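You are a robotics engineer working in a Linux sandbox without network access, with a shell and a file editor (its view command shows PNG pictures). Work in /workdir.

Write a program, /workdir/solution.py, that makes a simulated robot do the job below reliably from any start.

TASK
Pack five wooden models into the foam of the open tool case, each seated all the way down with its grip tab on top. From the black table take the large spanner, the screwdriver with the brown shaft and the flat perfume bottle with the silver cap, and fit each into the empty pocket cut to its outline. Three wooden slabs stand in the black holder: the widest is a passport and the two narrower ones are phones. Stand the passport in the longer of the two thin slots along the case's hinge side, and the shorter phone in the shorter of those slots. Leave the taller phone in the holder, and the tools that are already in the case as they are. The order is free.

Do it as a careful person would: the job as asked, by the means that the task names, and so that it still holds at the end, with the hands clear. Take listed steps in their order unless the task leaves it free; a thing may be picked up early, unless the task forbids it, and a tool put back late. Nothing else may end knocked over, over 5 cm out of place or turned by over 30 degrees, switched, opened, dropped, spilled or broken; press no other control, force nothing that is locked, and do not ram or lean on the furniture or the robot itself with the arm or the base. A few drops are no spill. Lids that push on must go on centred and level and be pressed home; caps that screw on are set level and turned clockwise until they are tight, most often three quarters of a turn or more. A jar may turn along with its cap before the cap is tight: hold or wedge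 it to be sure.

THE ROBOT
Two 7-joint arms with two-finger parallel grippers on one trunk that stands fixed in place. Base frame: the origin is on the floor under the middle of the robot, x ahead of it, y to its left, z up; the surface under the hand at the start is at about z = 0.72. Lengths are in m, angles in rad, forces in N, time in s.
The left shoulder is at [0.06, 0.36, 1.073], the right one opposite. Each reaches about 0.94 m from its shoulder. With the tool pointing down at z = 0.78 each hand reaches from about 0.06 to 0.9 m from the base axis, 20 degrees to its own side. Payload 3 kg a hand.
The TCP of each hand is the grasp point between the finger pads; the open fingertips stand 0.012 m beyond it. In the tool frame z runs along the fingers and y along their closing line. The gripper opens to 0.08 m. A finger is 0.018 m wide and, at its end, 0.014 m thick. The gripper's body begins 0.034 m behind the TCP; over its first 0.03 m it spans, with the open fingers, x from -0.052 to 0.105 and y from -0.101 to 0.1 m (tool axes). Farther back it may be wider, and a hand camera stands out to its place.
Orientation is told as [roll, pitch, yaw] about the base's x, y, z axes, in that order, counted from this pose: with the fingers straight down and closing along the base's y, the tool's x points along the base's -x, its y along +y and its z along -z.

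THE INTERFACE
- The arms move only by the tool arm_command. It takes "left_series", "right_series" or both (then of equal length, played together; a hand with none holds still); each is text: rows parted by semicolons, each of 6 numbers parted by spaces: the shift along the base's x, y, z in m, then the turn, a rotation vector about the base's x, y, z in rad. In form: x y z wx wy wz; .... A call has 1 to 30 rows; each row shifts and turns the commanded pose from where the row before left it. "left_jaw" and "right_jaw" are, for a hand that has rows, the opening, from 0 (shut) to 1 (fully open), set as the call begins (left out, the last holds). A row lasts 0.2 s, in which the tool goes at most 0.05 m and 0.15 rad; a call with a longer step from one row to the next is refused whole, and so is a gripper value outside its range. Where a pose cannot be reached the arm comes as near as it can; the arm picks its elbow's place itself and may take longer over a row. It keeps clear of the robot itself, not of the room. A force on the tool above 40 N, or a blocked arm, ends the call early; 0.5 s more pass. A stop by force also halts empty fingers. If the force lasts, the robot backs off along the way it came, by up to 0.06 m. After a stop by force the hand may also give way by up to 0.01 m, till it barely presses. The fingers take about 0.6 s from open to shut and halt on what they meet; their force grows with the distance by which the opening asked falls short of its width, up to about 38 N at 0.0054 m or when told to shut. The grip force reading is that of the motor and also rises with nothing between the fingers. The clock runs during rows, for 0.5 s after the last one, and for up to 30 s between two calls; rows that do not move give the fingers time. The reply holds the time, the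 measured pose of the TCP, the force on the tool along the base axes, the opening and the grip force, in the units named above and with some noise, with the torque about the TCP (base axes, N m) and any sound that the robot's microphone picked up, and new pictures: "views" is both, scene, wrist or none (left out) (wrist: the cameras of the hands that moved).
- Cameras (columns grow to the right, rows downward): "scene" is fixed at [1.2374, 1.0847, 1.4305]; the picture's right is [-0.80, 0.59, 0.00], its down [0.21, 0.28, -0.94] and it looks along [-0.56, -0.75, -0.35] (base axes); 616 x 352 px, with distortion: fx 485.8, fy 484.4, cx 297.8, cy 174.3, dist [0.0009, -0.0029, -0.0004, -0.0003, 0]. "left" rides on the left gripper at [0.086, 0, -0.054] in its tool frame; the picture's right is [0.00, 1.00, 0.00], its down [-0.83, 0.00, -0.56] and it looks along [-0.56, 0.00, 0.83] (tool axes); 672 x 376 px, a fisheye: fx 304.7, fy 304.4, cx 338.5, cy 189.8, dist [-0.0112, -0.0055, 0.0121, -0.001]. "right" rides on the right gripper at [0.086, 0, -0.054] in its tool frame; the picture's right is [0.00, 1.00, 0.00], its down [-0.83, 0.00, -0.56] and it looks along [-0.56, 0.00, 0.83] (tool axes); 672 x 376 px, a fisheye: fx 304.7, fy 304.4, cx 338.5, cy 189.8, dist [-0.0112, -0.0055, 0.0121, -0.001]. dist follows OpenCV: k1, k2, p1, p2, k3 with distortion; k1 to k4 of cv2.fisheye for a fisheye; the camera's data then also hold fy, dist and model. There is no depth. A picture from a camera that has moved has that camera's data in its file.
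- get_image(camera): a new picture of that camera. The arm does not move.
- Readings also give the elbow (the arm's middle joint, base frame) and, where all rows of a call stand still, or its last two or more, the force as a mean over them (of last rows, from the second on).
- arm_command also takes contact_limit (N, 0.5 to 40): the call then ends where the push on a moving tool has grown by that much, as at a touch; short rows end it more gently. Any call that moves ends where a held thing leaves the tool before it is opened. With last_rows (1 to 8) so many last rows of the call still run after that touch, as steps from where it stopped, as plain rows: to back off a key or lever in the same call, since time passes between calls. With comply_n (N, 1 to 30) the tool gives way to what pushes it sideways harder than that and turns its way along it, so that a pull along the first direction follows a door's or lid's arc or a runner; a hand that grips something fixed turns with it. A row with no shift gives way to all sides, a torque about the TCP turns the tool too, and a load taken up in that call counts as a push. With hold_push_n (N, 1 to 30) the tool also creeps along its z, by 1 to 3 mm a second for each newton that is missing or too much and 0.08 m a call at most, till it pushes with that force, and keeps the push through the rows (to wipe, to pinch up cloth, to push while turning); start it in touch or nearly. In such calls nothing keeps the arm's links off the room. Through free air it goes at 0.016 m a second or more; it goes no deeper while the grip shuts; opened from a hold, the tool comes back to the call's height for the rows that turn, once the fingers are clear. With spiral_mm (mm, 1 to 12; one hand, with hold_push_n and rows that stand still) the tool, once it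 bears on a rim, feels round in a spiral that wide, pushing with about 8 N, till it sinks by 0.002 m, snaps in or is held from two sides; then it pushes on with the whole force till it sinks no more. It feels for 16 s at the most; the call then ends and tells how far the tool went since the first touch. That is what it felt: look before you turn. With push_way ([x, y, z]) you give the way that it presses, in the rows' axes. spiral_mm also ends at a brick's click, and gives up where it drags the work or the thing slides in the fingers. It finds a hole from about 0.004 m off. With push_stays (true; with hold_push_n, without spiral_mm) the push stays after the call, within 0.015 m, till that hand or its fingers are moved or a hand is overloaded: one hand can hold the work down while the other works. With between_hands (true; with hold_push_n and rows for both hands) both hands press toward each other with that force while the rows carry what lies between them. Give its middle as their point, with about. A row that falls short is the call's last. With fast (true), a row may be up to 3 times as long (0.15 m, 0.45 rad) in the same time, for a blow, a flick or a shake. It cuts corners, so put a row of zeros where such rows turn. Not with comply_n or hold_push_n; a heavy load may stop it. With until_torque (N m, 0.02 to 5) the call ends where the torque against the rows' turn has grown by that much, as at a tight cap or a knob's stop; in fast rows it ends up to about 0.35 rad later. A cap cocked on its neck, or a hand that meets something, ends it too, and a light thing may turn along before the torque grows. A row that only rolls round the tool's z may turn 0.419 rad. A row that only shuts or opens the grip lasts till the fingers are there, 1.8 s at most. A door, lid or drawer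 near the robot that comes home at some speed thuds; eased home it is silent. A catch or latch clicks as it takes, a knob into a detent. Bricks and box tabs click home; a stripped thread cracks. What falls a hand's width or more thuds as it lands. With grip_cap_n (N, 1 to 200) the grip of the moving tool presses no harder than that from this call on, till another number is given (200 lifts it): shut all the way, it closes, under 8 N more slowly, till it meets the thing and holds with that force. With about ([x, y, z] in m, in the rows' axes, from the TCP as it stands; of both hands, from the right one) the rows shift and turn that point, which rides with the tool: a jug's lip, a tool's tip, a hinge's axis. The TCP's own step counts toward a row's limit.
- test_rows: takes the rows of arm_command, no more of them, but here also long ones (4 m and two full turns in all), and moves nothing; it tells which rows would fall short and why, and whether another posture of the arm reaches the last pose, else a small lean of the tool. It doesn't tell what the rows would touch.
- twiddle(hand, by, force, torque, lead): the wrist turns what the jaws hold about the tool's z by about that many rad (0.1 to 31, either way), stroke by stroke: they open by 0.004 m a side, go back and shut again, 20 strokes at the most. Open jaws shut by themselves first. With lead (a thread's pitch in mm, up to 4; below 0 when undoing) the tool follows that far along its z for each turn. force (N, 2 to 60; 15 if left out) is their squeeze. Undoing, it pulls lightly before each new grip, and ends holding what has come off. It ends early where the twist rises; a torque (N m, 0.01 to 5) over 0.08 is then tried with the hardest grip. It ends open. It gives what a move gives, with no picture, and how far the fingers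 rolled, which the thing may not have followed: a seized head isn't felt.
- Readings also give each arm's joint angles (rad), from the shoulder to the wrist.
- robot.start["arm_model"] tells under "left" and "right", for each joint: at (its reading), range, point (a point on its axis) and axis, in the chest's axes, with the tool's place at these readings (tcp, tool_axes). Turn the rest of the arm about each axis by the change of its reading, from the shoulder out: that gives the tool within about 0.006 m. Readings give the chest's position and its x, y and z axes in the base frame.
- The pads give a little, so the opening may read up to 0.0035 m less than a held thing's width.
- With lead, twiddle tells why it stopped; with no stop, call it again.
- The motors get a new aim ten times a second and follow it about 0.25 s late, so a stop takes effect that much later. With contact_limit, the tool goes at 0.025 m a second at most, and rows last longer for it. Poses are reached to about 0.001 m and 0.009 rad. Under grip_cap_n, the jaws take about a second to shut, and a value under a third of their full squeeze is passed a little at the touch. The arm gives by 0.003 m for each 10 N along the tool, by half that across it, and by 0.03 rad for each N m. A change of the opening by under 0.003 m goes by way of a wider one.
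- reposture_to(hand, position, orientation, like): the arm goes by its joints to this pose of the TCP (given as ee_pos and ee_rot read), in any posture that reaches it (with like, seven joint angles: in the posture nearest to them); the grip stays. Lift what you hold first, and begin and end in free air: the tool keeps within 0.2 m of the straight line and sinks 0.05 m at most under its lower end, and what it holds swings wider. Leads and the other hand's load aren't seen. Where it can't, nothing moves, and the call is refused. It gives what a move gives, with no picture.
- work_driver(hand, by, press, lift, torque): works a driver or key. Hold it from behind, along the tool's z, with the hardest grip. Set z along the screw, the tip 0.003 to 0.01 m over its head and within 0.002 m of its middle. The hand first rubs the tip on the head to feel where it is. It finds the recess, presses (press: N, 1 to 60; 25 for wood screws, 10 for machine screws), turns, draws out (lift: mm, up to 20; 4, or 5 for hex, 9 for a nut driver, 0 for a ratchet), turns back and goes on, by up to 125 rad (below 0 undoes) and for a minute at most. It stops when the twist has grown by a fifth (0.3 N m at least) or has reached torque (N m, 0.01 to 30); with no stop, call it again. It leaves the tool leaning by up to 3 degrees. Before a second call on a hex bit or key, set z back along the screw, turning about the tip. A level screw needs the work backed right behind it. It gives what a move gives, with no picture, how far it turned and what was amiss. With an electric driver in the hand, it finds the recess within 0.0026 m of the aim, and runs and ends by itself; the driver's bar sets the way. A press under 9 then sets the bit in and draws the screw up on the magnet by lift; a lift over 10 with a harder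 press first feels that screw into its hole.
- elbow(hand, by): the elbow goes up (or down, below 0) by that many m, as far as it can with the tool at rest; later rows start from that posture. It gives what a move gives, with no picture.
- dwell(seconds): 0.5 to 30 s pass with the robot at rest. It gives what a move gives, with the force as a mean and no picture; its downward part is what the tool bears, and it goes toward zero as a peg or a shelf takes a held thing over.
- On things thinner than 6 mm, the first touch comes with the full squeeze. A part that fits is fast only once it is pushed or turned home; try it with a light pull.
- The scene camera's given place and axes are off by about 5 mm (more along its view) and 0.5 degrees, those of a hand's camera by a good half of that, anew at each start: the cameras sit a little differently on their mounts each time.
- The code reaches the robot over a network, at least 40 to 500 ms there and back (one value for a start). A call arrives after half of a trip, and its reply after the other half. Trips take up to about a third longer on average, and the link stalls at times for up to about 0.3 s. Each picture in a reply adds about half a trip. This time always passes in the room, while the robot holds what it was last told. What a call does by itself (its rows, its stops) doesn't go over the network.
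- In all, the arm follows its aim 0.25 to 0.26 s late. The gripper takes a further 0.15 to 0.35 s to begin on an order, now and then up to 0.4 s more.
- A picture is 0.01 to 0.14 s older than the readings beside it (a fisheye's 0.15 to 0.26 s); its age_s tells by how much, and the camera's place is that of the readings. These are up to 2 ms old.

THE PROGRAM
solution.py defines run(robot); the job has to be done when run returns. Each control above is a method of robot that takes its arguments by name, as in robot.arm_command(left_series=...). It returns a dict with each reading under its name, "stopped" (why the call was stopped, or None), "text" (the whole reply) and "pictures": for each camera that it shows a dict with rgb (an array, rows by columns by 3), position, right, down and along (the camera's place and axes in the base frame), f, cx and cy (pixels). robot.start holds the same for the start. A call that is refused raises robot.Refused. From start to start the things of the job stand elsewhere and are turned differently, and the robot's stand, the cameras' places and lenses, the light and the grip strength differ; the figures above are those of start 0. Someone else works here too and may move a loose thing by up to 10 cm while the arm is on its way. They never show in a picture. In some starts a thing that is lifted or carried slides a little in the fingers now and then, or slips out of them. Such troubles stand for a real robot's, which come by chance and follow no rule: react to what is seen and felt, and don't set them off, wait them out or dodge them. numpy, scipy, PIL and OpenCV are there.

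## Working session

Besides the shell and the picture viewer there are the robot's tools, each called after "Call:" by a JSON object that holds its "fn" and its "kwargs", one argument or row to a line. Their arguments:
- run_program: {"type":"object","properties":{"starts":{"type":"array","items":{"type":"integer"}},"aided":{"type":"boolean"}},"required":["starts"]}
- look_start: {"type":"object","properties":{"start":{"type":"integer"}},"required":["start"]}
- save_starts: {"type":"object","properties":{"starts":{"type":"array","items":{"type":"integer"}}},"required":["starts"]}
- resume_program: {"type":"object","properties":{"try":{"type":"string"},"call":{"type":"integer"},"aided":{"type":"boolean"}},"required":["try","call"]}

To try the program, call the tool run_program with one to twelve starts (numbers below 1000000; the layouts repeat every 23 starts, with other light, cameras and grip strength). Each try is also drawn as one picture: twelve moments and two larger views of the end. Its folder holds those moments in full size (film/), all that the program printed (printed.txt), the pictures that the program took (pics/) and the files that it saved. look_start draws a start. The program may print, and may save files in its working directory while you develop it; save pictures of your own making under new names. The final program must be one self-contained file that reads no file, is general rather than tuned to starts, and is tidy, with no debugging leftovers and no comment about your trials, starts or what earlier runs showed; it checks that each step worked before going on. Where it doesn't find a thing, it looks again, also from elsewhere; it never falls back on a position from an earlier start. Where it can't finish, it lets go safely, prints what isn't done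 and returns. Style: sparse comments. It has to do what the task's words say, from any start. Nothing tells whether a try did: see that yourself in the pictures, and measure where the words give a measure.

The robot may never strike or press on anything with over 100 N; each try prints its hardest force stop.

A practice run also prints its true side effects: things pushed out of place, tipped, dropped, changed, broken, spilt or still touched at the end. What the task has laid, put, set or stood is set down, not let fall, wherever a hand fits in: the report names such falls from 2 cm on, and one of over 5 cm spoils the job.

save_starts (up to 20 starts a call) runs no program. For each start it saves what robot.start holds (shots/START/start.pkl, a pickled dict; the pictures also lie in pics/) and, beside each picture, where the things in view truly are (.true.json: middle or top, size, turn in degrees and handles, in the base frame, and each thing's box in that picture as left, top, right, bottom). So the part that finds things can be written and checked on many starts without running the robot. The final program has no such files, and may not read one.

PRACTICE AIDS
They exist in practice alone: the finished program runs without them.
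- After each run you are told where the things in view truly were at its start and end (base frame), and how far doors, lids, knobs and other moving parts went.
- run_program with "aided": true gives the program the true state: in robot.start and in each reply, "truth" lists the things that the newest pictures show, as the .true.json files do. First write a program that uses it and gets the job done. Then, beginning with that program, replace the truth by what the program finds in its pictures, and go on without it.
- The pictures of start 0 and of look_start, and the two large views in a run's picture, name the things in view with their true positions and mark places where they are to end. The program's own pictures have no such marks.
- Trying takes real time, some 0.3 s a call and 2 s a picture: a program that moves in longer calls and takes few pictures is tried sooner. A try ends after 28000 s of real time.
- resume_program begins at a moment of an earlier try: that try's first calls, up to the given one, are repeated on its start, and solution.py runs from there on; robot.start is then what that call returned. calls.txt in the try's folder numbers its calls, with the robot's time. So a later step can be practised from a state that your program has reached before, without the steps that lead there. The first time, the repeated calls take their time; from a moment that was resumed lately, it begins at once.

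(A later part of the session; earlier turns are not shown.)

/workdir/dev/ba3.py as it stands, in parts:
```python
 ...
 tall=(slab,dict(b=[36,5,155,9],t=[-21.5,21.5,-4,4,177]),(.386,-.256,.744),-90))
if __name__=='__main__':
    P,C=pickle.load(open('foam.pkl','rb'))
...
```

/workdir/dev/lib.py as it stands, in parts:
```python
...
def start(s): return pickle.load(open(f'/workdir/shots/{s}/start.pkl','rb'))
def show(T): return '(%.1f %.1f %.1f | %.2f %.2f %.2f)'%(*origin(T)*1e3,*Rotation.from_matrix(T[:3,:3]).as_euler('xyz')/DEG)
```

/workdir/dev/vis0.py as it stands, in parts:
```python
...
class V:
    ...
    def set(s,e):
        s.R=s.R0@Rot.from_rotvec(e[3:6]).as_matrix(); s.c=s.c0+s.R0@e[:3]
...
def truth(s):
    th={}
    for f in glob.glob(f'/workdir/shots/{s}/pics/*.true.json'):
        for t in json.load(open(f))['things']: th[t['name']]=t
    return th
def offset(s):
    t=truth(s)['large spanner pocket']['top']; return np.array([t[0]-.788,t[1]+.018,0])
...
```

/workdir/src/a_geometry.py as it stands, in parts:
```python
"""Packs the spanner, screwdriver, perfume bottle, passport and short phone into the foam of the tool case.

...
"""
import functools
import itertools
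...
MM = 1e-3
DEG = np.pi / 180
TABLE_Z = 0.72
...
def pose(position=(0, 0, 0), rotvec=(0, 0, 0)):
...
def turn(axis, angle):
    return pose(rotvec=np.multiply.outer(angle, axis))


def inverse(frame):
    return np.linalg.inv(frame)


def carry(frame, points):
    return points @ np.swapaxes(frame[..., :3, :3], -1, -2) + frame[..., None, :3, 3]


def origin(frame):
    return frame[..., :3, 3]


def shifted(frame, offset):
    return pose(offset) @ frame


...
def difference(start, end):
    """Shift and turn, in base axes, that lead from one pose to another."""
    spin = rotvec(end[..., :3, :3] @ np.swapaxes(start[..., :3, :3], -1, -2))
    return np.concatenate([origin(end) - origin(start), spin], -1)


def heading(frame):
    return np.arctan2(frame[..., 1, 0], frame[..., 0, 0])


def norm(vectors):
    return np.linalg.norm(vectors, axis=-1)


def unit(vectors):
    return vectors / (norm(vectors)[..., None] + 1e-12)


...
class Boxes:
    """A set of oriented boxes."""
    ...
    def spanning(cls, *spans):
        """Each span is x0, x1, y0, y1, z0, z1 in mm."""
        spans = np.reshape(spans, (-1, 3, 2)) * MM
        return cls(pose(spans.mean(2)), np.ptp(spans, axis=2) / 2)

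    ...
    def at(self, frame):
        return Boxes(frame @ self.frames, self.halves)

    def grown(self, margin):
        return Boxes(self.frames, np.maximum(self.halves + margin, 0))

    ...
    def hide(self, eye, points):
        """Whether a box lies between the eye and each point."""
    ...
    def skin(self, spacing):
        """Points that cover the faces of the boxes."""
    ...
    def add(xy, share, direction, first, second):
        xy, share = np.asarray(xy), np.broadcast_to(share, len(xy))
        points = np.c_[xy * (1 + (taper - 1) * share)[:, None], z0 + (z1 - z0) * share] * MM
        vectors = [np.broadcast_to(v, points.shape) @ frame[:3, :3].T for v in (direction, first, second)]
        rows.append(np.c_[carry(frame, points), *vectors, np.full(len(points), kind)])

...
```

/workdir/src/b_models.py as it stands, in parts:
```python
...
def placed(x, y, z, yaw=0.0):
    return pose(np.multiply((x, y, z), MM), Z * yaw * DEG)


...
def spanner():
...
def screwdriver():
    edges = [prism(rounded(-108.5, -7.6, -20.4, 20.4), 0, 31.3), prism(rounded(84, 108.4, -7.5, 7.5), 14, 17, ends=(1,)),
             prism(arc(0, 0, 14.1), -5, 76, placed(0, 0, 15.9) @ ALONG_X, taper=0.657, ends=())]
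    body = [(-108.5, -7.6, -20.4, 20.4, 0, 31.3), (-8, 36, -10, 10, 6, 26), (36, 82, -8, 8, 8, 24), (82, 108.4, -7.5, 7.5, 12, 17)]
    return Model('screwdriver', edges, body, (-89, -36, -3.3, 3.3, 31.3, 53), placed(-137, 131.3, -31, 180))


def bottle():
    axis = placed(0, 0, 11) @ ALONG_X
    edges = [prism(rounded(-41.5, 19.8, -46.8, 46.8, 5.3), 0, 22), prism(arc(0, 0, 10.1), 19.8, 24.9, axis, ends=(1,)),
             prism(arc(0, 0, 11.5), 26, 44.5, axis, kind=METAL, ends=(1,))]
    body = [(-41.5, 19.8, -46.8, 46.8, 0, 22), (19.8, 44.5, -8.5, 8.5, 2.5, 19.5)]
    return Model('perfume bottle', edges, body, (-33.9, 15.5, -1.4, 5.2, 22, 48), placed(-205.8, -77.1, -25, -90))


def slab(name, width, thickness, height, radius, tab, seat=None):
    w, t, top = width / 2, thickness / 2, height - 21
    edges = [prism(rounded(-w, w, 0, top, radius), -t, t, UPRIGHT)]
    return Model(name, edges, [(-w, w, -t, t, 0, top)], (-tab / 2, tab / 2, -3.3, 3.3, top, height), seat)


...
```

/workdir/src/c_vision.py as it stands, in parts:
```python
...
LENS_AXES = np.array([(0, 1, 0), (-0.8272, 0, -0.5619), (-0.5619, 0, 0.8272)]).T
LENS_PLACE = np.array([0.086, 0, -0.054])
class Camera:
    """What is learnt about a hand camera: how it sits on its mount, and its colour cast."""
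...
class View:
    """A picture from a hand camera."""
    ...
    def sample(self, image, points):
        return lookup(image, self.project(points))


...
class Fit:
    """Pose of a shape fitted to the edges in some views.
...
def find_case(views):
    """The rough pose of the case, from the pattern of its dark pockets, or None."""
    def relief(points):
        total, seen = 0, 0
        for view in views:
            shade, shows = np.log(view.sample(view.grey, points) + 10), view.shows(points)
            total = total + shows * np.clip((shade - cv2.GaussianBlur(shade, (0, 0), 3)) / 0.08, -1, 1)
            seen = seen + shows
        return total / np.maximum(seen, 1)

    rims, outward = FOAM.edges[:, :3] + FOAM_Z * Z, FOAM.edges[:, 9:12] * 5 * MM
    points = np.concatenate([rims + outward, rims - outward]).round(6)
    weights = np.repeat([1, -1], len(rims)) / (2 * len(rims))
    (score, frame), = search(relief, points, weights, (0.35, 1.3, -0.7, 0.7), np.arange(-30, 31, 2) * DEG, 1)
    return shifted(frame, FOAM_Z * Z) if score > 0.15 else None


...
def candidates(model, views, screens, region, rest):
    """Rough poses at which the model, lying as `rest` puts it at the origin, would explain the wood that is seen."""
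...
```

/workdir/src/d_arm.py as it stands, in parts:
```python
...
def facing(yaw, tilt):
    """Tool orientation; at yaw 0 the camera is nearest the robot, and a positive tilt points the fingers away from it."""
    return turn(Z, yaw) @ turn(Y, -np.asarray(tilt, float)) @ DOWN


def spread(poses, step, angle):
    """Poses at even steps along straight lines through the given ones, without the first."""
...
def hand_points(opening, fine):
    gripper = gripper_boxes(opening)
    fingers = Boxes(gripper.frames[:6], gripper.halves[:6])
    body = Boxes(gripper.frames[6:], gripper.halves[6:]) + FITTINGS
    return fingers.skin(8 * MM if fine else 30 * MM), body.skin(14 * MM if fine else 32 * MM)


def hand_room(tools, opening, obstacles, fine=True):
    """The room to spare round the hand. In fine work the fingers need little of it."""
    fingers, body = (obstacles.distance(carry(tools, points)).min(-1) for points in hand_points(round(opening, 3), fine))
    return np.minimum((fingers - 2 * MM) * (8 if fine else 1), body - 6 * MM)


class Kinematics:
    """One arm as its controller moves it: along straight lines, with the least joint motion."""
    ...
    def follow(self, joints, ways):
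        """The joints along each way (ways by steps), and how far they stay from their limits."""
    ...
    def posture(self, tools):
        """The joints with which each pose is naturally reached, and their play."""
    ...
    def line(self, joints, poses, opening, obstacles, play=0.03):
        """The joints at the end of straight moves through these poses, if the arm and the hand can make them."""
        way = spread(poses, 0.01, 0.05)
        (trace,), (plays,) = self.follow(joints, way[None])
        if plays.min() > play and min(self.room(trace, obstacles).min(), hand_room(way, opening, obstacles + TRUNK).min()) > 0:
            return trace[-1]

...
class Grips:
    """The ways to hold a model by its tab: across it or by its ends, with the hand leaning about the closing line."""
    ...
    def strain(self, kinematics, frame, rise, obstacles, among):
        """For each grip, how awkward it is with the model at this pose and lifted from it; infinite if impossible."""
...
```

```bash
cd /workdir && sed -i 's/if score > 0.15 else None/if score > 0.25 else None/' src/c_vision.py && cat > src/e_hand.py <<'EOF'


# ---------------------------------------------------------------- moving

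class Setback(Exception):
    """A step did not work out."""


class Arm:
    """One arm of the robot, with its gripper and camera."""

    PARKED = {'left': (0.33, 0.6, 1.2), 'right': (0.3, -0.55, 1.22)}

    def __init__(self, robot, side):
        self.robot, self.side = robot, side
        chest = pose(robot.start['chest position'])
        chest[:3, :3] = Rotation.from_matrix(np.transpose(robot.start['chest axes'])).as_matrix()
        self.kinematics = Kinematics(robot.start['arm_model'][side], chest)
        self.parking = pose(self.PARKED[side]) @ DOWN
        self.camera = Camera()
        self.case = None
        self.opening = WIDE
        self.read(robot.start)

    def read(self, reply):
        self.reply = reply
        self.tool = pose(reply[self.side + '_ee_pos'], Rotation.from_euler('xyz', reply[self.side + '_ee_rot']).as_rotvec()) @ DOWN
        self.joints = np.array(reply[self.side + '_joint angles'])
        self.width = reply[self.side + '_width']

    def command(self, rows, **options):
        series = ';'.join(' '.join(f'{value:.6f}' for value in row) for row in rows)
        self.read(self.robot.arm_command(**{self.side + '_series': series}, **options))

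    def rows(self, poses, step, angle):
        way = np.concatenate([[self.tool], spread([self.tool, *poses], step, angle)])
        return way, difference(way[:-1], way[1:])

    def move(self, poses, step=0.03, angle=0.12):
        way, rows = self.rows(poses, step, angle)
        for first in range(0, len(rows), 30):
            self.command(rows[first:first + 30])
            miss = difference(self.tool, way[min(first + 30, len(rows))])
            if self.reply['stopped'] or norm(miss[:3]) > 0.012 or norm(miss[3:]) > 0.06:
                raise Setback(self.reply['stopped'] or f'the {self.side} arm fell short')

    def feel(self, goal, step, force):
        """Moves straight to the goal; tells whether a touch ended the move."""
        _, rows = self.rows([goal], step, 0.03)
        for first in range(0, len(rows), 30):
            self.command(rows[first:first + 30], contact_limit=force)
            if self.reply['stopped']:
                return True
        return False

    def align(self, goal):
        for _ in range(3):
            miss = difference(self.tool, goal)
            if norm(miss[:3]) < 0.4 * MM and norm(miss[3:]) < 0.2 * DEG:
                return
            self.move([goal], 0.01, 0.04)

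    def open(self, opening):
        if opening != self.opening:
            self.opening = opening
            self.command(np.zeros((4, 6)), **{self.side + '_jaw': opening / WIDE})

    def view(self):
        return View(self.reply['pictures'][self.side], self.tool, self.width, self.camera)

    def look(self):
        self.command(np.zeros((3, 6)), views='wrist')
        return self.view()
EOF
cat > src/f_job.py <<'EOF'


# ---------------------------------------------------------------- the job

HOVER = 0.06
LEVEL = (8, 8, 0.3, 0.2, 0.2, 5)
LEANING = (8, 8, 0.3, 2, 0.3, 5)
Plan = collections.namedtuple('Plan', 'arm hold width opening target')


class Job:
    def __init__(self, robot):
        self.left, self.right = self.arms = Arm(robot, 'left'), Arm(robot, 'right')
        self.tall_phone = slab('tall phone', 72, 10, 177, 7, 41.2)
        self.passport = slab('passport', 92, 12, 147, 0, 46.4, placed(-198.2, -151.5, -86))
        self.phone = slab('short phone', 72, 10, 149, 7, 41.2, placed(-91.9, -150.9, -111))
        self.spanner, self.screwdriver, self.bottle = spanner(), screwdriver(), bottle()
        self.models = [self.tall_phone, self.passport, self.phone, self.spanner, self.screwdriver, self.bottle]
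        self.case = None
        self.holder = Boxes()
        self.packed = set()

    # ---- what is in the way

    def furniture(self):
        return (CASE + GLASS).at(self.case) + self.holder

    def things(self, without=None):
        return sum((m.bulk.at(m.pose) for m in self.models if m.pose is not None and m is not without), Boxes())

    def obstacles(self, arm=None, without=None):
        """With an arm, also the other arm. While a model is missing, all that stands low on the table."""
        boxes = TABLE + self.furniture() + self.things(without)
        if any(model.pose is None for model in self.models):
            boxes += TABLE.grown(0.2 * Z)
        for other in self.arms if arm else ():
            if other is not arm:
                boxes += other.kinematics.boxes(other.joints)
        return boxes

    def screens(self, without=None):
        """What hides things from a camera; the top of the foam is left open."""
        sunk = Boxes(CASE.frames[:1], CASE.halves[:1] - 5 * MM) + Boxes(CASE.frames[1:], CASE.halves[1:])
        return sunk.at(self.case) + self.holder + self.things(without).grown(2 * MM)

    # ---- going and looking

    def travel(self, arm, goal):
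        found = arm.kinematics.route(arm.joints, arm.tool, goal, arm.opening, self.obstacles(arm))
        if found:
            arm.move(found[0][1:])
        return bool(found)

    def park(self, arm):
        if norm(origin(arm.tool) - origin(arm.parking)) > 0.02 and not self.travel(arm, arm.parking):
            raise Setback(f'the {arm.side} arm has no way out')

    def make_room(self, arm):
        self.park(self.left if arm is self.right else self.right)

    def look_at(self, arm, target, distance, yaw):
        """A view of the target from about this distance and yaw, or None."""
        options = np.array(list(itertools.product((1, 1.2, 1.45), (0, -20, 20, -45, 45), range(-30, 31, 10))))
        tools = facing((yaw + options[:, 1]) * DEG, options[:, 2] * DEG)
        sight = tools[:, :3, :3] @ unit(LENS_AXES @ (0, -0.12, 1))
        eyes = target - sight * distance * options[:, :1]
        tools[:, :3, 3] = eyes - tools[:, :3, :3] @ LENS_PLACE
        joints, play = arm.kinematics.posture(tools)
        obstacles, screens = self.obstacles(arm), self.screens()
        room = np.minimum(arm.kinematics.room(joints, obstacles), hand_room(tools, arm.opening, obstacles + TRUNK, fine=False))
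        cost = 2 * options[:, 0] + abs(options[:, 1]) / 40 + 4 * sight[:, 2]
        able = [k for k in np.argsort(cost) if play[k] > 0.2 and room[k] > 0.025
                and not screens.hide(eyes[k], (target + 0.06 * unit(eyes[k] - target))[None])[0]]
        for k in able[:4]:
            if self.travel(arm, tools[k]):
                return arm.look()

    def views_of(self, arm, target, *wishes):
        self.make_room(arm)
        side = 1 if arm is self.left else -1
        views = [self.look_at(arm, np.asarray(target, float), distance, side * yaw) for distance, yaw in wishes]
        return [view for view in views if view]

    # ---- finding

    def find_the_case(self):
        self.case = find_case([arm.view() for arm in self.arms])
        for arm, yaw in itertools.product(self.arms, (-0.4, 0.8, -0.4)):
            if self.case is None:
                arm.move([arm.tool @ turn(Z, yaw)], angle=0.06)
                self.case = find_case([arm.look()])
        if self.case is None:
            raise Setback('the case is not in sight')

    def calibrate(self, arm):
        """Fits the case and the camera's mount to views of the foam from several sides."""
        middle = carry(self.case, np.array([(-0.17, 0.03 if arm is self.left else -0.06, 0)]))[0]
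        views = self.views_of(arm, middle, (0.3, 0), (0.18, -10), (0.2, -70), (0.2, -130), (0.2, 50))
        for _ in range(2):
            fit = Fit(views, FOAM, self.case, (20, 20, 0.3, 0.02, 0.02, 3), screens=self.things(), calibrate=True,
                      reaches=(12, 8, 5, 3, 2, 2)) if len(views) > 1 else None
            if fit and fit.match > 0.4:
                self.case = arm.case = fit.pose
                colours = np.concatenate([view.sample(view.rgb, carry(self.case, FOAM.edges[:, :3])) for view in views])
                arm.camera.blue_gain = np.median(colours[:, 0] / (colours[:, 2] + 0.1))
                return
            arm.camera.mount = Camera().mount
            views += self.views_of(arm, middle, (0.26, -40), (0.26, 20))
            found = find_case(views) if views else None
            self.case = self.case if found is None else found
        raise Setback(f'the {arm.side} camera cannot make out the foam')

    def refine(self, model, views, guess, slack=None, **options):
        slack = slack or (LEANING if model.slab else LEVEL)
        return Fit(views, model, guess, slack, **{'pivot': guess, 'screens': self.screens(model), **options})

    def recognise(self, model, views, region):
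        """Searches the views for the model and notes its pose; tells whether it was found."""
        rest = pose(Z * (HOLDER_FLOOR_Z if model.slab else TABLE_Z))
        others = self.things(model)
        fits = [self.refine(model, views, frame) for _, frame in candidates(model, views, self.screens(model), region, rest)
                if np.mean(others.distance(carry(frame, model.points)) < 3 * MM) < 0.2]
        best = max(fits, key=lambda fit: fit.match * min(1, fit.count / 100), default=None)
        if best and best.match > 0.45:
            model.pose = best.pose
            return True
        return False

    def table_region(self):
        corners = carry(self.case, TABLE_TOP.skin(9))
        return corners[:, 0].min() - 0.1, origin(self.case)[0] - 0.05, corners[:, 1].min(), corners[:, 1].max()

    def survey(self):
        """Looks over the table in front of the case until every model is found."""
        def spot(y):
            return carry(self.case, np.array([(-0.5, y, TABLE_Z + 0.03 - FOAM_Z)]))[0]

        views = []
        for distance, yaws in ((0.42, (0, -70)), (0.38, (50, -120))):
            for arm, spots in ((self.right, (-0.12,)), (self.left, (0.14, 0.45))):
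                if arm.case is None:
                    self.calibrate(arm)
                for y in spots:
                    views += self.views_of(arm, spot(y), *((distance, yaw) for yaw in yaws))
            for model in self.models:
                if model.pose is None and views:
                    self.recognise(model, views, self.table_region())
            self.outline_holder()
            if all(model.pose is not None for model in self.models):
                return

    def outline_holder(self):
        slabs = [m for m in self.models if m.slab and m.pose is not None and abs(origin(m.pose)[2] - HOLDER_FLOOR_Z) < 0.01]
        if slabs:
            frame = pose(origin(slabs[0].pose) * (1, 1, 0) + TABLE_Z * Z, Z * heading(slabs[0].pose))
            feet = np.concatenate([carry(inverse(frame) @ m.pose, m.points[m.points[:, 2] < 0.05]) for m in slabs]) / MM
            low, high = feet.min(0) - (18, 22, 0), feet.max(0) + (18, 22, 0)
            self.holder = Boxes.spanning((low[0], high[0], low[1], high[1], 0, 79)).at(frame)

    # ---- choosing a grip

    def rise_from(self, frame):
        """How far a model must be lifted from this pose to be free of what it stands in."""
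        z = origin(frame)[2]
        if self.in_case(frame):
            return FOAM_Z + 0.025 - z
        return TABLE_Z + 0.1 - z if self.holder.distance(origin(frame) + 0.01 * Z) < 0 else 0.03

    def in_case(self, frame):
        x, y, z = origin(inverse(self.case) @ frame)
        return abs(x) < 0.33 and abs(y) < 0.25 and z > -0.15

    def turned_too(self, model, frame):
        return [frame, frame @ turn(Z, np.pi)] if model.slab else [frame]

    def free_places(self, model):
        """Where the model could be set down for a new grip, relative to the case."""
        if model.slab:
            return [self.passport.seat] if model is self.phone and self.passport not in self.packed else []
        frames = np.array([placed(x, y, (TABLE_Z - FOAM_Z) / MM, yaw) for x, y, yaw in
                           itertools.product((-470, -530), range(80, 480, 60), range(0, 360, 30))])
        points = carry(frames, model.points)
        free = (self.furniture() + self.things(model)).distance(carry(self.case, points)).min(1) > 0.03
        free &= TABLE_TOP.distance(points).max(1) < -0.015
        return list(np.random.default_rng(0).permutation(frames[free])[:40])

    def plans(self, model):
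        """Plans to bring the model to its seat, best first; then plans to bring it to where a better grip is possible."""
        grips, others = Grips(model), self.obstacles(without=model)

        def strains(frame, among):
            obstacles = others + model.bulk.at(frame)
            return np.array([grips.strain(arm.kinematics, frame, self.rise_from(frame), obstacles, chosen)
                             for arm, chosen in zip(self.arms, among)])

        def ranked(options, count):
            flat = np.array([cost for _, cost in options])
            for k in np.argsort(flat, axis=None)[:count]:
                option, arm, grip = np.unravel_index(k, flat.shape)
                if flat[option, arm, grip] < np.inf:
                    yield Plan(self.arms[arm], grips.holds[grip], grips.widths[grip], grips.openings[grip], options[option][0])

        every = np.ones((2, len(grips.holds)), bool)
        pick = strains(model.pose, every) + grips.costs
        seats = [(seat, strains(self.case @ seat, every)) for seat in self.turned_too(model, model.seat)]
        yield from ranked([(seat, pick + cost) for seat, cost in seats], 12)
        finish = np.min([cost for _, cost in seats], 0) + grips.costs
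        useful = sum(cost <= np.sort(cost, axis=None)[24] for cost in (pick, finish)) * np.isfinite(np.minimum(pick, finish)) > 0
        stages = []
        for place in self.free_places(model):
            for stage in self.turned_too(model, place):
                cost = strains(self.case @ stage, useful)
                stages.append((stage, pick + cost + (cost + finish).min()))
        if stages:
            yield from ranked(stages, 12)

    def way_in(self, arm, joints, start, grasp, opening):
        """The way to a grasp: a route through the air, then straight down."""
        obstacles = self.obstacles(arm)
        for height in (HOVER, 0.13, 0.2):
            above = shifted(grasp, height * Z)
            route = arm.kinematics.route(joints, start, above, opening, obstacles, tries=2)
            there = arm.kinematics.line(route[1], [above, grasp], opening, obstacles) if route else None
            if there is not None:
                return route[0], there

    def way_out(self, arm, joints, model, frame, hold, opening, target):
        """The straight moves that free a held model, and the route from there to above its target."""
        grasp, goal = frame @ hold, target @ hold
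        above = shifted(goal, self.rise_from(target) * Z)
        load, obstacles = carry(inverse(hold), model.points), self.obstacles(arm, model)
        least = self.rise_from(frame)
        slides = [np.zeros(3)]
        if least < 0.031:
            slides += [length * turn(Z, k * np.pi / 4)[:3, 0] for length in (0.02, 0.05, 0.09) for k in range(8)]
        heights = [h for h in (FOAM_Z + 0.045 - origin(frame)[2], 0.13, 0.07) if h > least] + [least]
        tries = 0
        for slide, height in itertools.product(slides, heights):
            moves = [shifted(grasp, offset) for offset in (0 * Z, 0.012 * Z, 0.012 * Z + slide, height * Z + slide)]
            swept = spread(moves[1:] if least < 0.031 else [shifted(grasp, least * Z), moves[-1]], 0.01, 1)
            if obstacles.distance(carry(swept, load)).min() < min(8 * MM, obstacles.distance(carry(swept[0], load)).min() - MM):
                continue
            free = arm.kinematics.line(joints, moves, opening, obstacles)
            if free is None:
                continue
            route = arm.kinematics.route(free, moves[-1], above, opening, obstacles, load, tries=2)
            if route and arm.kinematics.line(route[1], [above, goal], opening, obstacles) is not None:
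                return moves[1:], route[0]
            tries += 1
            if tries > 3:
                return None

    def choose(self, model):
        for plan in self.plans(model):
            arm = plan.arm
            self.make_room(arm)
            way = self.way_in(arm, arm.joints, arm.tool, model.pose @ plan.hold, plan.opening)
            if way and self.way_out(arm, way[1], model, model.pose, plan.hold, plan.opening, arm.case @ plan.target):
                return plan, way[0]
        raise Setback(f'no grip serves to move the {model.name}')

    # ---- picking and placing

    def grasp(self, model, plan, way):
        arm = plan.arm
        arm.open(plan.opening)
        arm.move([*way[1:], shifted(model.pose @ plan.hold, HOVER * Z)])
        fit = self.refine(model, [arm.look()], model.pose, reaches=(14, 8, 5, 3, 2, 2))
        if fit.match < 0.45:
            model.pose = None
            raise Setback(f'the {model.name} is no longer where it was')
        model.pose = fit.pose
        grasp = model.pose @ plan.hold
        above = shifted(grasp, HOVER * Z)
        if arm.kinematics.line(arm.joints, [arm.tool, above, grasp], plan.opening, self.obstacles(arm)) is None:
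            raise Setback(f'the way to the {model.name} is not free')
        arm.move([above, shifted(grasp, 0.025 * Z)], 0.015)
        arm.align(shifted(grasp, 0.025 * Z))
        if arm.feel(grasp, 0.005, 5):
            arm.move([above], 0.015)
            raise Setback(f'the hand touched something on its way to the {model.name}')
        arm.align(grasp)
        arm.open(0)
        if abs(arm.width + 1.5 * MM - plan.width) > 3.2 * MM:
            arm.open(plan.opening)
            arm.move([above], 0.015)
            raise Setback(f'the fingers missed the tab of the {model.name}')

    def in_hand(self, model, plan, hold, view):
        """Where the hand is on the model, from a view of the model in it."""
        slack = (3, 0.7, 3, 0.7, 4, 0.7) if plan.width < 0.02 else (2, 0.7, 3, 1.5, 4, 3)
        fit = self.refine(model, [view], view.tool @ inverse(hold), slack, pivot=view.tool, reaches=(14, 8, 5, 3, 2, 2))
        model.pose = fit.pose
        return inverse(fit.pose) @ view.tool

    def transfer(self, model):
        plan, way = self.choose(model)
        arm = plan.arm
        self.grasp(model, plan, way)
        hold = self.in_hand(model, plan, plan.hold, arm.look())
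        ways = self.way_out(arm, arm.joints, model, model.pose, hold, plan.opening, arm.case @ plan.target)
        if not ways:
            arm.open(plan.opening)
            arm.move([shifted(arm.tool, HOVER * Z)], 0.015)
            raise Setback(f'the {model.name} cannot be carried in this grip')
        for move in ways[0]:
            arm.move([move], 0.015)
        arm.move(ways[1][1:])
        for lift in (self.rise_from(arm.case @ plan.target) - 0.02, None):
            view = arm.look()
            hold = self.in_hand(model, plan, hold, view)
            fit = Fit([view], FOAM, arm.case, (1, 1, 0.1, 0.01, 0.01, 0.2), screens=self.things().grown(4 * MM), reaches=(5, 3, 2, 2))
            if fit.match > 0.4 and fit.count > 60:
                self.case = arm.case = fit.pose
            goal = arm.case @ plan.target @ hold
            entry = shifted(goal, (self.rise_from(arm.case @ plan.target) - 0.02) * Z)
            arm.move([entry], 0.01, 0.04)
            arm.align(entry)
        touched = arm.feel(shifted(goal, 4 * MM * Z), 0.004, 6) or arm.feel(shifted(goal, -4 * MM * Z), 0.001, 4)
        print(model.name, 'touched', touched, 'height', (origin(arm.tool) - origin(goal))[2] / MM)
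        hold = self.in_hand(model, plan, hold, arm.look())
        arm.open(plan.opening)
        arm.move([shifted(arm.tool, 0.04 * Z)], 0.015)
        fit = self.refine(model, [arm.look()], arm.case @ plan.target, (3, 3, 3, 2, 2, 2))
        model.pose = fit.pose
        if np.allclose(origin(plan.target), origin(model.seat)):
            self.packed.add(model)

    def run(self):
        self.find_the_case()
        self.survey()
        for model in (self.spanner, self.screwdriver, self.bottle, self.phone, self.passport):
            for _ in range(4):
                if model not in self.packed:
                    try:
                        if model.pose is None:
                            self.survey()
                        self.transfer(model)
                    except Setback as setback:
                        print(setback)
        for arm in self.arms:
            self.park(arm)


def run(robot):
    Job(robot).run()
EOF
sed -i 's/^import functools/import collections\nimport functools/' src/a_geometry.py
cat > dev/plan_test.py <<'EOF'
from lib import *
import lib
class R: pass
def fake_move(self,poses,step=.03,angle=.12):
    way=spread([self.tool,*poses],.02,.08); tr,pl=self.kinematics.follow(self.joints,way[None])
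    if pl.min()<0: print('   LIMIT',pl.min())
    self.joints=tr[0,-1]; self.tool=way[-1]
Arm.move=fake_move
Arm.look=lambda s: 1
def setup(s):
    r=R(); r.start=start(s); j=Job(r); th=truth(s); o=offset(s)
    j.case=pose(np.array([.913,-.077,.929])+o)
    for a in j.arms: a.case=j.case
    return j,th,o
def put(j,th,o):
    for m,n in ((j.spanner,'large wooden spanner'),(j.screwdriver,'wooden screwdriver')):
        m.pose=pose((*th[n]['centre'][:2],.72),Z*th[n]['yaw']*DEG)
    j.bottle.pose=pose(np.array([.349,.058,.72])+o,Z*-91.6*DEG)
    for m,p in ((j.passport,(.408,-.113)),(j.phone,(.408,-.256)),(j.tall_phone,(.436,-.256))): m.pose=pose(np.array([*p,.744])+o,Z*90*DEG)
    j.outline_holder()
def describe(plan,m):
    z=plan.hold[:3,2]; return '%s %s yaw %.0f tilt %.0f at %s -> %s'%(plan.arm.side,'ENDS' if plan.width>.02 else 'side',(heading(plan.hold[:,1:])/DEG-90)%360,np.arcsin(plan.hold[2,0])/DEG,np.round((origin(plan.hold)-Z*m.height)*1e3),'seat' if np.allclose(origin(plan.target),origin(m.seat)) else 'STAGE '+show(plan.target))
if __name__=='__main__':
  for s in map(int,sys.argv[1:]):
    j,th,o=setup(s); print('== start',s,o*1e3); t=time.time()
    for arm,spots in ((j.right,(-.12,)),(j.left,(.14,.45))):
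        mid=carry(j.case,np.array([(-.17,.03 if arm is j.left else -.06,0)]))[0]
        print('  views',len(j.views_of(arm,mid,(0.3, 0), (0.18, -10), (0.2, -70), (0.2, -130), (0.2, 50))),[len(j.views_of(arm,carry(j.case,np.array([(-.5,y,-.179)]))[0],(.42,0),(.42,-70))) for y in spots],arm.joints,round(time.time()-t,1))
    put(j,th,o)
    for m in (j.spanner,j.screwdriver,j.bottle,j.phone,j.passport):
        for k in range(3):
            t=time.time()
            try: plan,way=j.choose(m)
            except Setback as e: print('  FAIL',e,round(time.time()-t,1)); break
            a=plan.arm; a.opening=plan.opening; a.move([*way[1:],m.pose@plan.hold]); q0=a.joints
            w=j.way_out(a,a.joints,m,m.pose,plan.hold,plan.opening,a.case@plan.target)
            if not w: print('  FAIL way out'); break
            a.move([*w[0],*w[1][1:],a.case@plan.target@plan.hold]); ex=origin(w[0][-1])-origin(m.pose@plan.hold); m.pose=a.case@plan.target; q1=a.joints
            a.move([shifted(a.tool,.04*Z)])
            print('  ',m.name[-8:],describe(plan,m),'exit',np.round(ex*1e3),'q3,4: %.2f %.2f'%(q1[2],q1[3]),round(time.time()-t,1))
            if np.allclose(origin(plan.target),origin(m.seat)): j.packed.add(m); break
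EOF
cd dev && export OMP_NUM_THREADS=1 OPENBLAS_NUM_THREADS=1 && timeout 500 python plan_test.py 0 3 4
```

```text
== start 0 [0. 0. 0.]
  views 5 [2] [ 0.27 -0.07  0.39  2.09 -0.25  1.56 -0.51] 2.6
  views 5 [2, 2] [-0.1  -0.36  0.4   2.4  -0.29  1.39 -0.87] 6.0
    spanner left side yaw 0 tilt -20 at [-2.  0. -2.] -> seat exit [  0.   0. 254.] q3,4: 0.07 1.17 1.9
   ewdriver right side yaw 0 tilt 40 at [-57.   0.  -1.] -> seat exit [  0.   0. 130.] q3,4: 0.87 0.97 3.8
   e bottle right side yaw 180 tilt 15 at [-11.   2.  -2.] -> seat exit [  0.   0. 254.] q3,4: 0.95 1.47 2.2
  FAIL no grip serves to move the short phone 2.1
   passport right side yaw 0 tilt 10 at [ 1.  0. -3.] -> seat exit [  0.   0. 230.] q3,4: 2.05 1.43 10.4
== start 3 [-50.   0.   0.]
  views 5 [2] [ 0.44 -0.18  0.28  2.22 -0.2   1.56 -0.47] 2.6
  views 5 [2, 2] [ 0.1  -0.49  0.25  2.52 -0.3   1.44 -0.83] 5.4
    spanner right side yaw 180 tilt 10 at [-1.  0. -3.] -> seat exit [  0.   0. 254.] q3,4: 0.49 1.38 2.3
   ewdriver right side yaw 180 tilt -20 at [-60.  -0.  -2.] -> seat exit [  0.   0. 254.] q3,4: -0.05 1.01 1.8
   e bottle right side yaw 180 tilt 15 at [-11.   2.  -2.] -> seat exit [  0.   0. 254.] q3,4: 0.10 1.75 2.1
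  FAIL no grip serves to move the short phone 6.4
   passport right side yaw 0 tilt 20 at [ 2.  0. -2.] -> seat exit [  0.   0. 230.] q3,4: -0.14 2.19 3.2
== start 4 [ -50. -100.    0.]
  views 5 [2] [ 0.36 -0.37  0.18  2.41 -0.27  1.5  -0.64] 2.4
  views 5 [2, 2] [ 0.2  -0.35  0.37  2.37 -0.21  1.5  -0.64] 6.6
  FAIL no grip serves to move the large spanner 3.8
   ewdriver right side yaw 0 tilt 10 at [-62.   0.  -3.] -> seat exit [  0.   0. 254.] q3,4: 0.25 1.16 2.4
   e bottle right side yaw 180 tilt 15 at [-11.   2.  -2.] -> seat exit [  0.   0. 254.] q3,4: 0.01 1.90 2.5
  FAIL no grip serves to move the short phone 2.1
   passport right side yaw 0 tilt 15 at [ 2.  0. -2.] -> seat exit [  0.   0. 230.] q3,4: -0.45 2.18 3.0
```

```bash
cd /workdir/dev && cat > t10.py <<'EOF'
from plan_test import *
s=int(sys.argv[1]); j,th,o=setup(s); put(j,th,o); m=getattr(j,sys.argv[2])
g=Grips(m); ob=j.obstacles()
for a in j.arms:
    c=g.strain(a.kinematics,m.pose,j.rise_from(m.pose),ob,np.ones(len(g.holds),bool))
    c2=g.strain(a.kinematics,j.case@m.seat,j.rise_from(j.case@m.seat),j.obstacles(without=m),np.ones(len(g.holds),bool))
    print(a.side,np.isfinite(c).sum(),np.isfinite(c2).sum(),np.isfinite(c+c2).sum())
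    for k in np.argsort(c+g.costs)[:8]: print('   ',describe(Plan(a,g.holds[k],g.widths[k],0,m.seat),m),c[k].round(2),c2[k].round(2))
for p in j.plans(m):
    a=p.arm; j.make_room(a)
    w=j.way_in(a,a.joints,a.tool,m.pose@p.hold,p.opening)
    print(describe(p,m),bool(w),w and bool(j.way_out(a,w[1],m,m.pose,p.hold,p.opening,a.case@p.target)))
EOF
export OMP_NUM_THREADS=1 OPENBLAS_NUM_THREADS=1; python t10.py 0 phone; python t10.py 4 spanner
```

```text
left 34 0 0
    left ENDS yaw 90 tilt 20 at [ 0.  2. -2.] -> seat 0.06 inf
    left ENDS yaw 270 tilt -20 at [ 0.  2. -2.] -> seat 0.06 inf
    left ENDS yaw 90 tilt 25 at [ 0.  3. -1.] -> seat 0.0 inf
    left ENDS yaw 90 tilt 15 at [ 0.  2. -2.] -> seat 0.39 inf
    left ENDS yaw 270 tilt -15 at [ 0.  2. -2.] -> seat 0.39 inf
    left ENDS yaw 90 tilt 30 at [ 0.  4. -1.] -> seat 0.0 inf
    left ENDS yaw 270 tilt -25 at [ 0.  3. -1.] -> seat 0.37 inf
    left ENDS yaw 90 tilt 15 at [0. 2. 2.] -> seat 0.13 inf
right 6 35 0
    right ENDS yaw 90 tilt 5 at [0. 1. 1.] -> seat 2.52 inf
    right ENDS yaw 270 tilt -5 at [0. 1. 1.] -> seat 2.55 inf
    right ENDS yaw 90 tilt 5 at [ 0.  0. -3.] -> seat 3.28 inf
    right ENDS yaw 270 tilt -5 at [ 0.  0. -3.] -> seat 3.3 inf
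    right ENDS yaw 90 tilt -0 at [-0. -0.  0.] -> seat 3.1 inf
    right ENDS yaw 270 tilt -0 at [0. 0. 0.] -> seat 3.11 inf
    right ENDS yaw 270 tilt 10 at [-0. -1. -3.] -> seat inf inf
    right ENDS yaw 270 tilt 10 at [-0. -1.  1.] -> seat inf inf
left 0 65 0
    left side yaw 0 tilt 45 at [ 7.  0. -1.] -> seat inf inf
    left side yaw 0 tilt 45 at [9. 0. 3.] -> seat inf inf
    left side yaw 0 tilt 45 at [-9.  0. -1.] -> seat inf inf
    left side yaw 0 tilt 45 at [-7.  0.  3.] -> seat inf inf
    left side yaw 0 tilt 45 at [23.  0. -1.] -> seat inf inf
    left side yaw 0 tilt 45 at [25.  0.  3.] -> seat inf inf
    left side yaw 0 tilt 40 at [ 6.  0. -1.] -> seat inf inf
    left side yaw 0 tilt 40 at [8. 0. 3.] -> seat inf inf
right 0 180 0
    right side yaw 0 tilt 45 at [ 7.  0. -1.] -> seat inf inf
    right side yaw 0 tilt 45 at [9. 0. 3.] -> seat inf inf
    right side yaw 0 tilt 45 at [-9.  0. -1.] -> seat inf inf
    right side yaw 0 tilt 45 at [-7.  0.  3.] -> seat inf inf
    right side yaw 0 tilt 45 at [23.  0. -1.] -> seat inf inf
    right side yaw 0 tilt 45 at [25.  0.  3.] -> seat inf inf
    right side yaw 0 tilt 40 at [ 6.  0. -1.] -> seat inf inf
    right side yaw 0 tilt 40 at [8. 0. 3.] -> seat inf inf
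```

```bash
cd /workdir/dev && cat > t11.py <<'EOF'
from plan_test import *
s=int(sys.argv[1]); j,th,o=setup(s); put(j,th,o); m=getattr(j,sys.argv[2])
g=Grips(m); T=m.pose if len(sys.argv)<4 else j.case@getattr(j,sys.argv[3]).seat
ob=j.obstacles(without=m)+m.bulk.at(T)
for k in np.flatnonzero((g.widths>.02)&(g.costs<2.5)&(heading(g.holds[:,:,1:])%(2*np.pi)<9)):
    tool=T@g.holds[k]; f,b=hand_points(g.openings[k],True); df=ob.distance(carry(tool,f)); db=ob.distance(carry(tool,b))
    print(describe(Plan(j.left,g.holds[k],g.widths[k],0,m.seat),m)[5:-8],'fing %.1f body %.1f'%(df.min()*1e3,db.min()*1e3),(b[db.argmin()]*1e3).round(),end=' ')
    for a in j.arms:
        q,p=a.kinematics.posture(tool[None]); print('|',p.round(2),(a.kinematics.room(q,ob)*1e3).round(),q[0,3].round(2),end='')
    print()
EOF
export OMP_NUM_THREADS=1 OPENBLAS_NUM_THREADS=1; python t11.py 4 spanner | grep -v " [0-9]\.\]  *fing" | head -40;  python t11.py 0 phone passport | grep -v " [0-9]\.\]  *fing"| head -40
```

```text
ENDS yaw 90 tilt 30 at [ 0.  4. -1.] fing 6.0 body -66.7 [ -44.   81. -145.] | [0.82] [-96.] 1.56| [1.] [-96.] 2.03
ENDS yaw 90 tilt 25 at [ 0.  3. -1.] fing 6.0 body -57.1 [ -44.   95. -145.] | [0.87] [-87.] 1.64| [0.94] [-87.] 2.1
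ENDS yaw 90 tilt 20 at [ 0.  2. -2.] fing 6.0 body -46.1 [ -44.   95. -145.] | [0.91] [-73.] 1.72| [0.87] [-73.] 2.17
ENDS yaw 90 tilt 15 at [ 0.  2. -2.] fing 6.0 body -34.5 [ -44.   95. -145.] | [0.95] [-60.] 1.79| [0.81] [-60.] 2.23
ENDS yaw 90 tilt 10 at [ 0.  1. -3.] fing 6.0 body -22.3 [ -44.   95. -145.] | [0.97] [-47.] 1.85| [0.76] [-47.] 2.28
ENDS yaw 90 tilt 5 at [ 0.  0. -3.] fing 6.0 body -9.8 [ -44.   95. -145.] | [1.] [-33.] 1.9| [0.71] [-30.] 2.33
ENDS yaw 90 tilt -0 at [-0. -0. -4.] fing 6.0 body -0.7 [-52.  15. -75.] | [1.02] [-26.] 1.95| [0.67] [-14.] 2.37
ENDS yaw 90 tilt -5 at [-0. -0. -3.] fing 6.0 body 3.2 [-52.  15. -38.] | [0.99] [-21.] 1.99| [0.65] [1.] 2.39
ENDS yaw 90 tilt -10 at [-0. -1. -3.] fing 6.0 body 7.6 [-52.  15. -38.] | [0.89] [-16.] 2.02| [0.64] [-6.] 2.38
ENDS yaw 90 tilt -15 at [-0. -2. -2.] fing 6.0 body 5.3 [  32. -102.  -59.] | [0.72] [-12.] 2.04| [0.29] [-18.] 2.34
ENDS yaw 90 tilt -20 at [-0. -2. -2.] fing 6.0 body 0.6 [  32. -102.  -59.] | [0.52] [-7.] 2.05| [-0.] [-16.] 2.32
ENDS yaw 90 tilt -25 at [-0. -3. -1.] fing 6.0 body -3.6 [  32. -102.  -59.] | [0.28] [0.] 2.04| [-0.15] [-18.] 2.34
ENDS yaw 90 tilt -30 at [-0. -4. -1.] fing 6.0 body -8.2 [  32. -102.  -59.] | [0.04] [12.] 2.03| [-0.21] [-23.] 2.37
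ENDS yaw 270 tilt 30 at [-0. -4. -1.] fing 6.0 body -19.1 [110. -18. -42.] | [1.03] [11.] 2.01| [0.72] [-7.] 2.32
ENDS yaw 270 tilt 25 at [-0. -3. -1.] fing 6.0 body -27.7 [110. -18. -42.] | [1.01] [-3.] 2.0| [0.73] [-9.] 2.3
ENDS yaw 270 tilt 20 at [-0. -2. -2.] fing 6.0 body -35.5 [110. -18. -42.] | [1.] [-15.] 2.0| [0.68] [-16.] 2.32
ENDS yaw 270 tilt 15 at [-0. -2. -2.] fing 6.0 body -42.6 [110. -18. -42.] | [1.] [-25.] 1.99| [0.64] [-18.] 2.38
ENDS yaw 270 tilt 10 at [-0. -1. -3.] fing 6.0 body -48.8 [110. -18. -42.] | [0.99] [-33.] 1.98| [0.63] [5.] 2.41
ENDS yaw 270 tilt 5 at [-0. -0. -3.] fing 6.0 body -52.3 [110. -18. -65.] | [0.96] [-41.] 1.96| [0.63] [1.] 2.41
ENDS yaw 270 tilt -0 at [ 0.  0. -4.] fing 6.0 body -58.8 [110. -18. -88.] | [0.94] [-47.] 1.92| [0.66] [-14.] 2.38
ENDS yaw 270 tilt -5 at [ 0.  0. -3.] fing 6.0 body -65.8 [110. -18. -88.] | [0.92] [-52.] 1.88| [0.71] [-30.] 2.33
ENDS yaw 270 tilt -10 at [ 0.  1. -3.] fing 6.0 body -57.9 [ 99. -18. -88.] | [0.89] [-54.] 1.83| [0.76] [-47.] 2.27
ENDS yaw 270 tilt -15 at [ 0.  2. -2.] fing 6.0 body -51.1 [ 88. -18. -88.] | [0.86] [-60.] 1.78| [0.81] [-60.] 2.21
ENDS yaw 270 tilt -20 at [ 0.  2. -2.] fing 6.0 body -50.9 [  70.  -14. -100.] | [0.82] [-73.] 1.71| [0.75] [-73.] 2.15
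ENDS yaw 270 tilt -25 at [ 0.  3. -1.] fing 6.0 body -57.1 [  44.  -95. -145.] | [0.79] [-87.] 1.64| [0.7] [-87.] 2.08
ENDS yaw 270 tilt -30 at [ 0.  4. -1.] fing 6.0 body -66.7 [  44.  -81. -145.] | [0.74] [-96.] 1.56| [0.66] [-96.] 2.01
ENDS yaw 90 tilt 30 at [ 0.  4. -1.] fing 5.1 body 16.1 [ 24. 101. -34.] | [-0.05] [79.] 0.73| [0.91] [79.] 1.51
ENDS yaw 90 tilt 25 at [ 0.  3. -1.] fing 5.1 body 15.1 [ 24. 101. -34.] | [-1.] [79.] 0.25| [0.94] [77.] 1.54
ENDS yaw 90 tilt 20 at [ 0.  2. -2.] fing 5.3 body 14.8 [ 24. 101. -34.] | [-1.] [79.] 0.77| [0.97] [69.] 1.57
ENDS yaw 90 tilt 15 at [ 0.  2. -2.] fing 5.5 body 14.0 [ 32. 102. -45.] | [-1.] [79.] 0.14| [1.] [62.] 1.6
ENDS yaw 90 tilt 10 at [ 0.  1. -3.] fing 5.7 body 13.8 [ 32. 102. -45.] | [-1.] [79.] 0.09| [1.03] [55.] 1.63
ENDS yaw 90 tilt 5 at [ 0.  0. -3.] fing 5.5 body 11.8 [110. -18. -42.] | [-1.] [79.] 0.84| [1.05] [50.] 1.65
ENDS yaw 90 tilt -0 at [-0. -0. -4.] fing 5.0 body 6.6 [110. -18. -42.] | [-1.] [79.] 0.79| [1.08] [40.] 1.68
ENDS yaw 90 tilt -5 at [-0. -0. -3.] fing 5.5 body 1.6 [110. -18. -88.] | [-1.] [79.] 0.72| [1.09] [28.] 1.69
ENDS yaw 90 tilt -10 at [-0. -1. -3.] fing 5.7 body -6.0 [110. -18. -88.] | [-1.] [79.] 0.62| [1.11] [17.] 1.71
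ENDS yaw 90 tilt -15 at [-0. -2. -2.] fing 5.5 body -12.8 [110. -18. -88.] | [-1.] [57.] 0.48| [1.12] [1.] 1.72
ENDS yaw 90 tilt -20 at [-0. -2. -2.] fing 5.3 body -18.7 [110. -18. -88.] | [-1.] [75.] 0.26| [1.13] [-20.] 1.73
ENDS yaw 90 tilt -25 at [-0. -3. -1.] fing 5.1 body -23.7 [110. -18. -88.] | [-1.] [68.] 0.38| [1.13] [-40.] 1.73
ENDS yaw 90 tilt -30 at [-0. -4. -1.] fing 5.1 body -27.8 [110. -18. -88.] | [-1.] [67.] 0.8| [1.13] [-59.] 1.73
ENDS yaw 270 tilt 30 at [-0. -4. -1.] fing 5.1 body 6.6 [ -44.  -95. -145.] | [-1.] [79.] 0.21| [0.74] [-59.] 1.73
ENDS yaw 270 tilt 25 at [-0. -3. -1.] fing 5.1 body 13.8 [ -32. -102. -100.] | [-1.] [79.] 0.26| [0.66] [-40.] 1.73
ENDS yaw 270 tilt 20 at [-0. -2. -2.] fing 5.3 body 13.8 [ -32. -102. -100.] | [-1.] [79.] 0.26| [0.58] [-19.] 1.73
ENDS yaw 270 tilt 15 at [-0. -2. -2.] fing 5.5 body 13.8 [ -32. -102.  -86.] | [-1.] [79.] 0.69| [0.5] [1.] 1.72
ENDS yaw 270 tilt 10 at [-0. -1. -3.] fing 5.7 body 13.8 [ -32. -102.  -73.] | [-1.] [79.] 0.61| [0.42] [15.] 1.71
ENDS yaw 270 tilt 5 at [-0. -0. -3.] fing 5.5 body 13.8 [ -32. -102.  -59.] | [-1.] [79.] 0.39| [0.34] [27.] 1.7
ENDS yaw 270 tilt -0 at [ 0.  0. -4.] fing 5.0 body 13.8 [ -32. -102.  -59.] | [-1.] [79.] 0.78| [0.26] [38.] 1.68
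ENDS yaw 270 tilt -5 at [ 0.  0. -3.] fing 5.5 body 13.8 [ -32. -102.  -45.] | [-1.] [79.] 0.16| [0.18] [45.] 1.65
ENDS yaw 270 tilt -10 at [ 0.  1. -3.] fing 5.7 body 13.8 [ -32. -102.  -45.] | [-1.] [79.] 0.39| [0.12] [50.] 1.63
ENDS yaw 270 tilt -15 at [ 0.  2. -2.] fing 5.5 body 14.0 [ -32. -102.  -45.] | [-1.] [79.] 0.26| [0.05] [55.] 1.6
ENDS yaw 270 tilt -20 at [ 0.  2. -2.] fing 5.3 body 14.8 [ -24. -101.  -34.] | [-1.] [79.] 0.48| [-0.] [61.] 1.57
ENDS yaw 270 tilt -25 at [ 0.  3. -1.] fing 5.1 body 15.1 [ -24. -101.  -34.] | [-1.] [79.] 0.62| [-0.05] [67.] 1.53
ENDS yaw 270 tilt -30 at [ 0.  4. -1.] fing 5.1 body 16.1 [ -24. -101.  -34.] | [0.14] [79.] 0.74| [-0.1] [73.] 1.5
```

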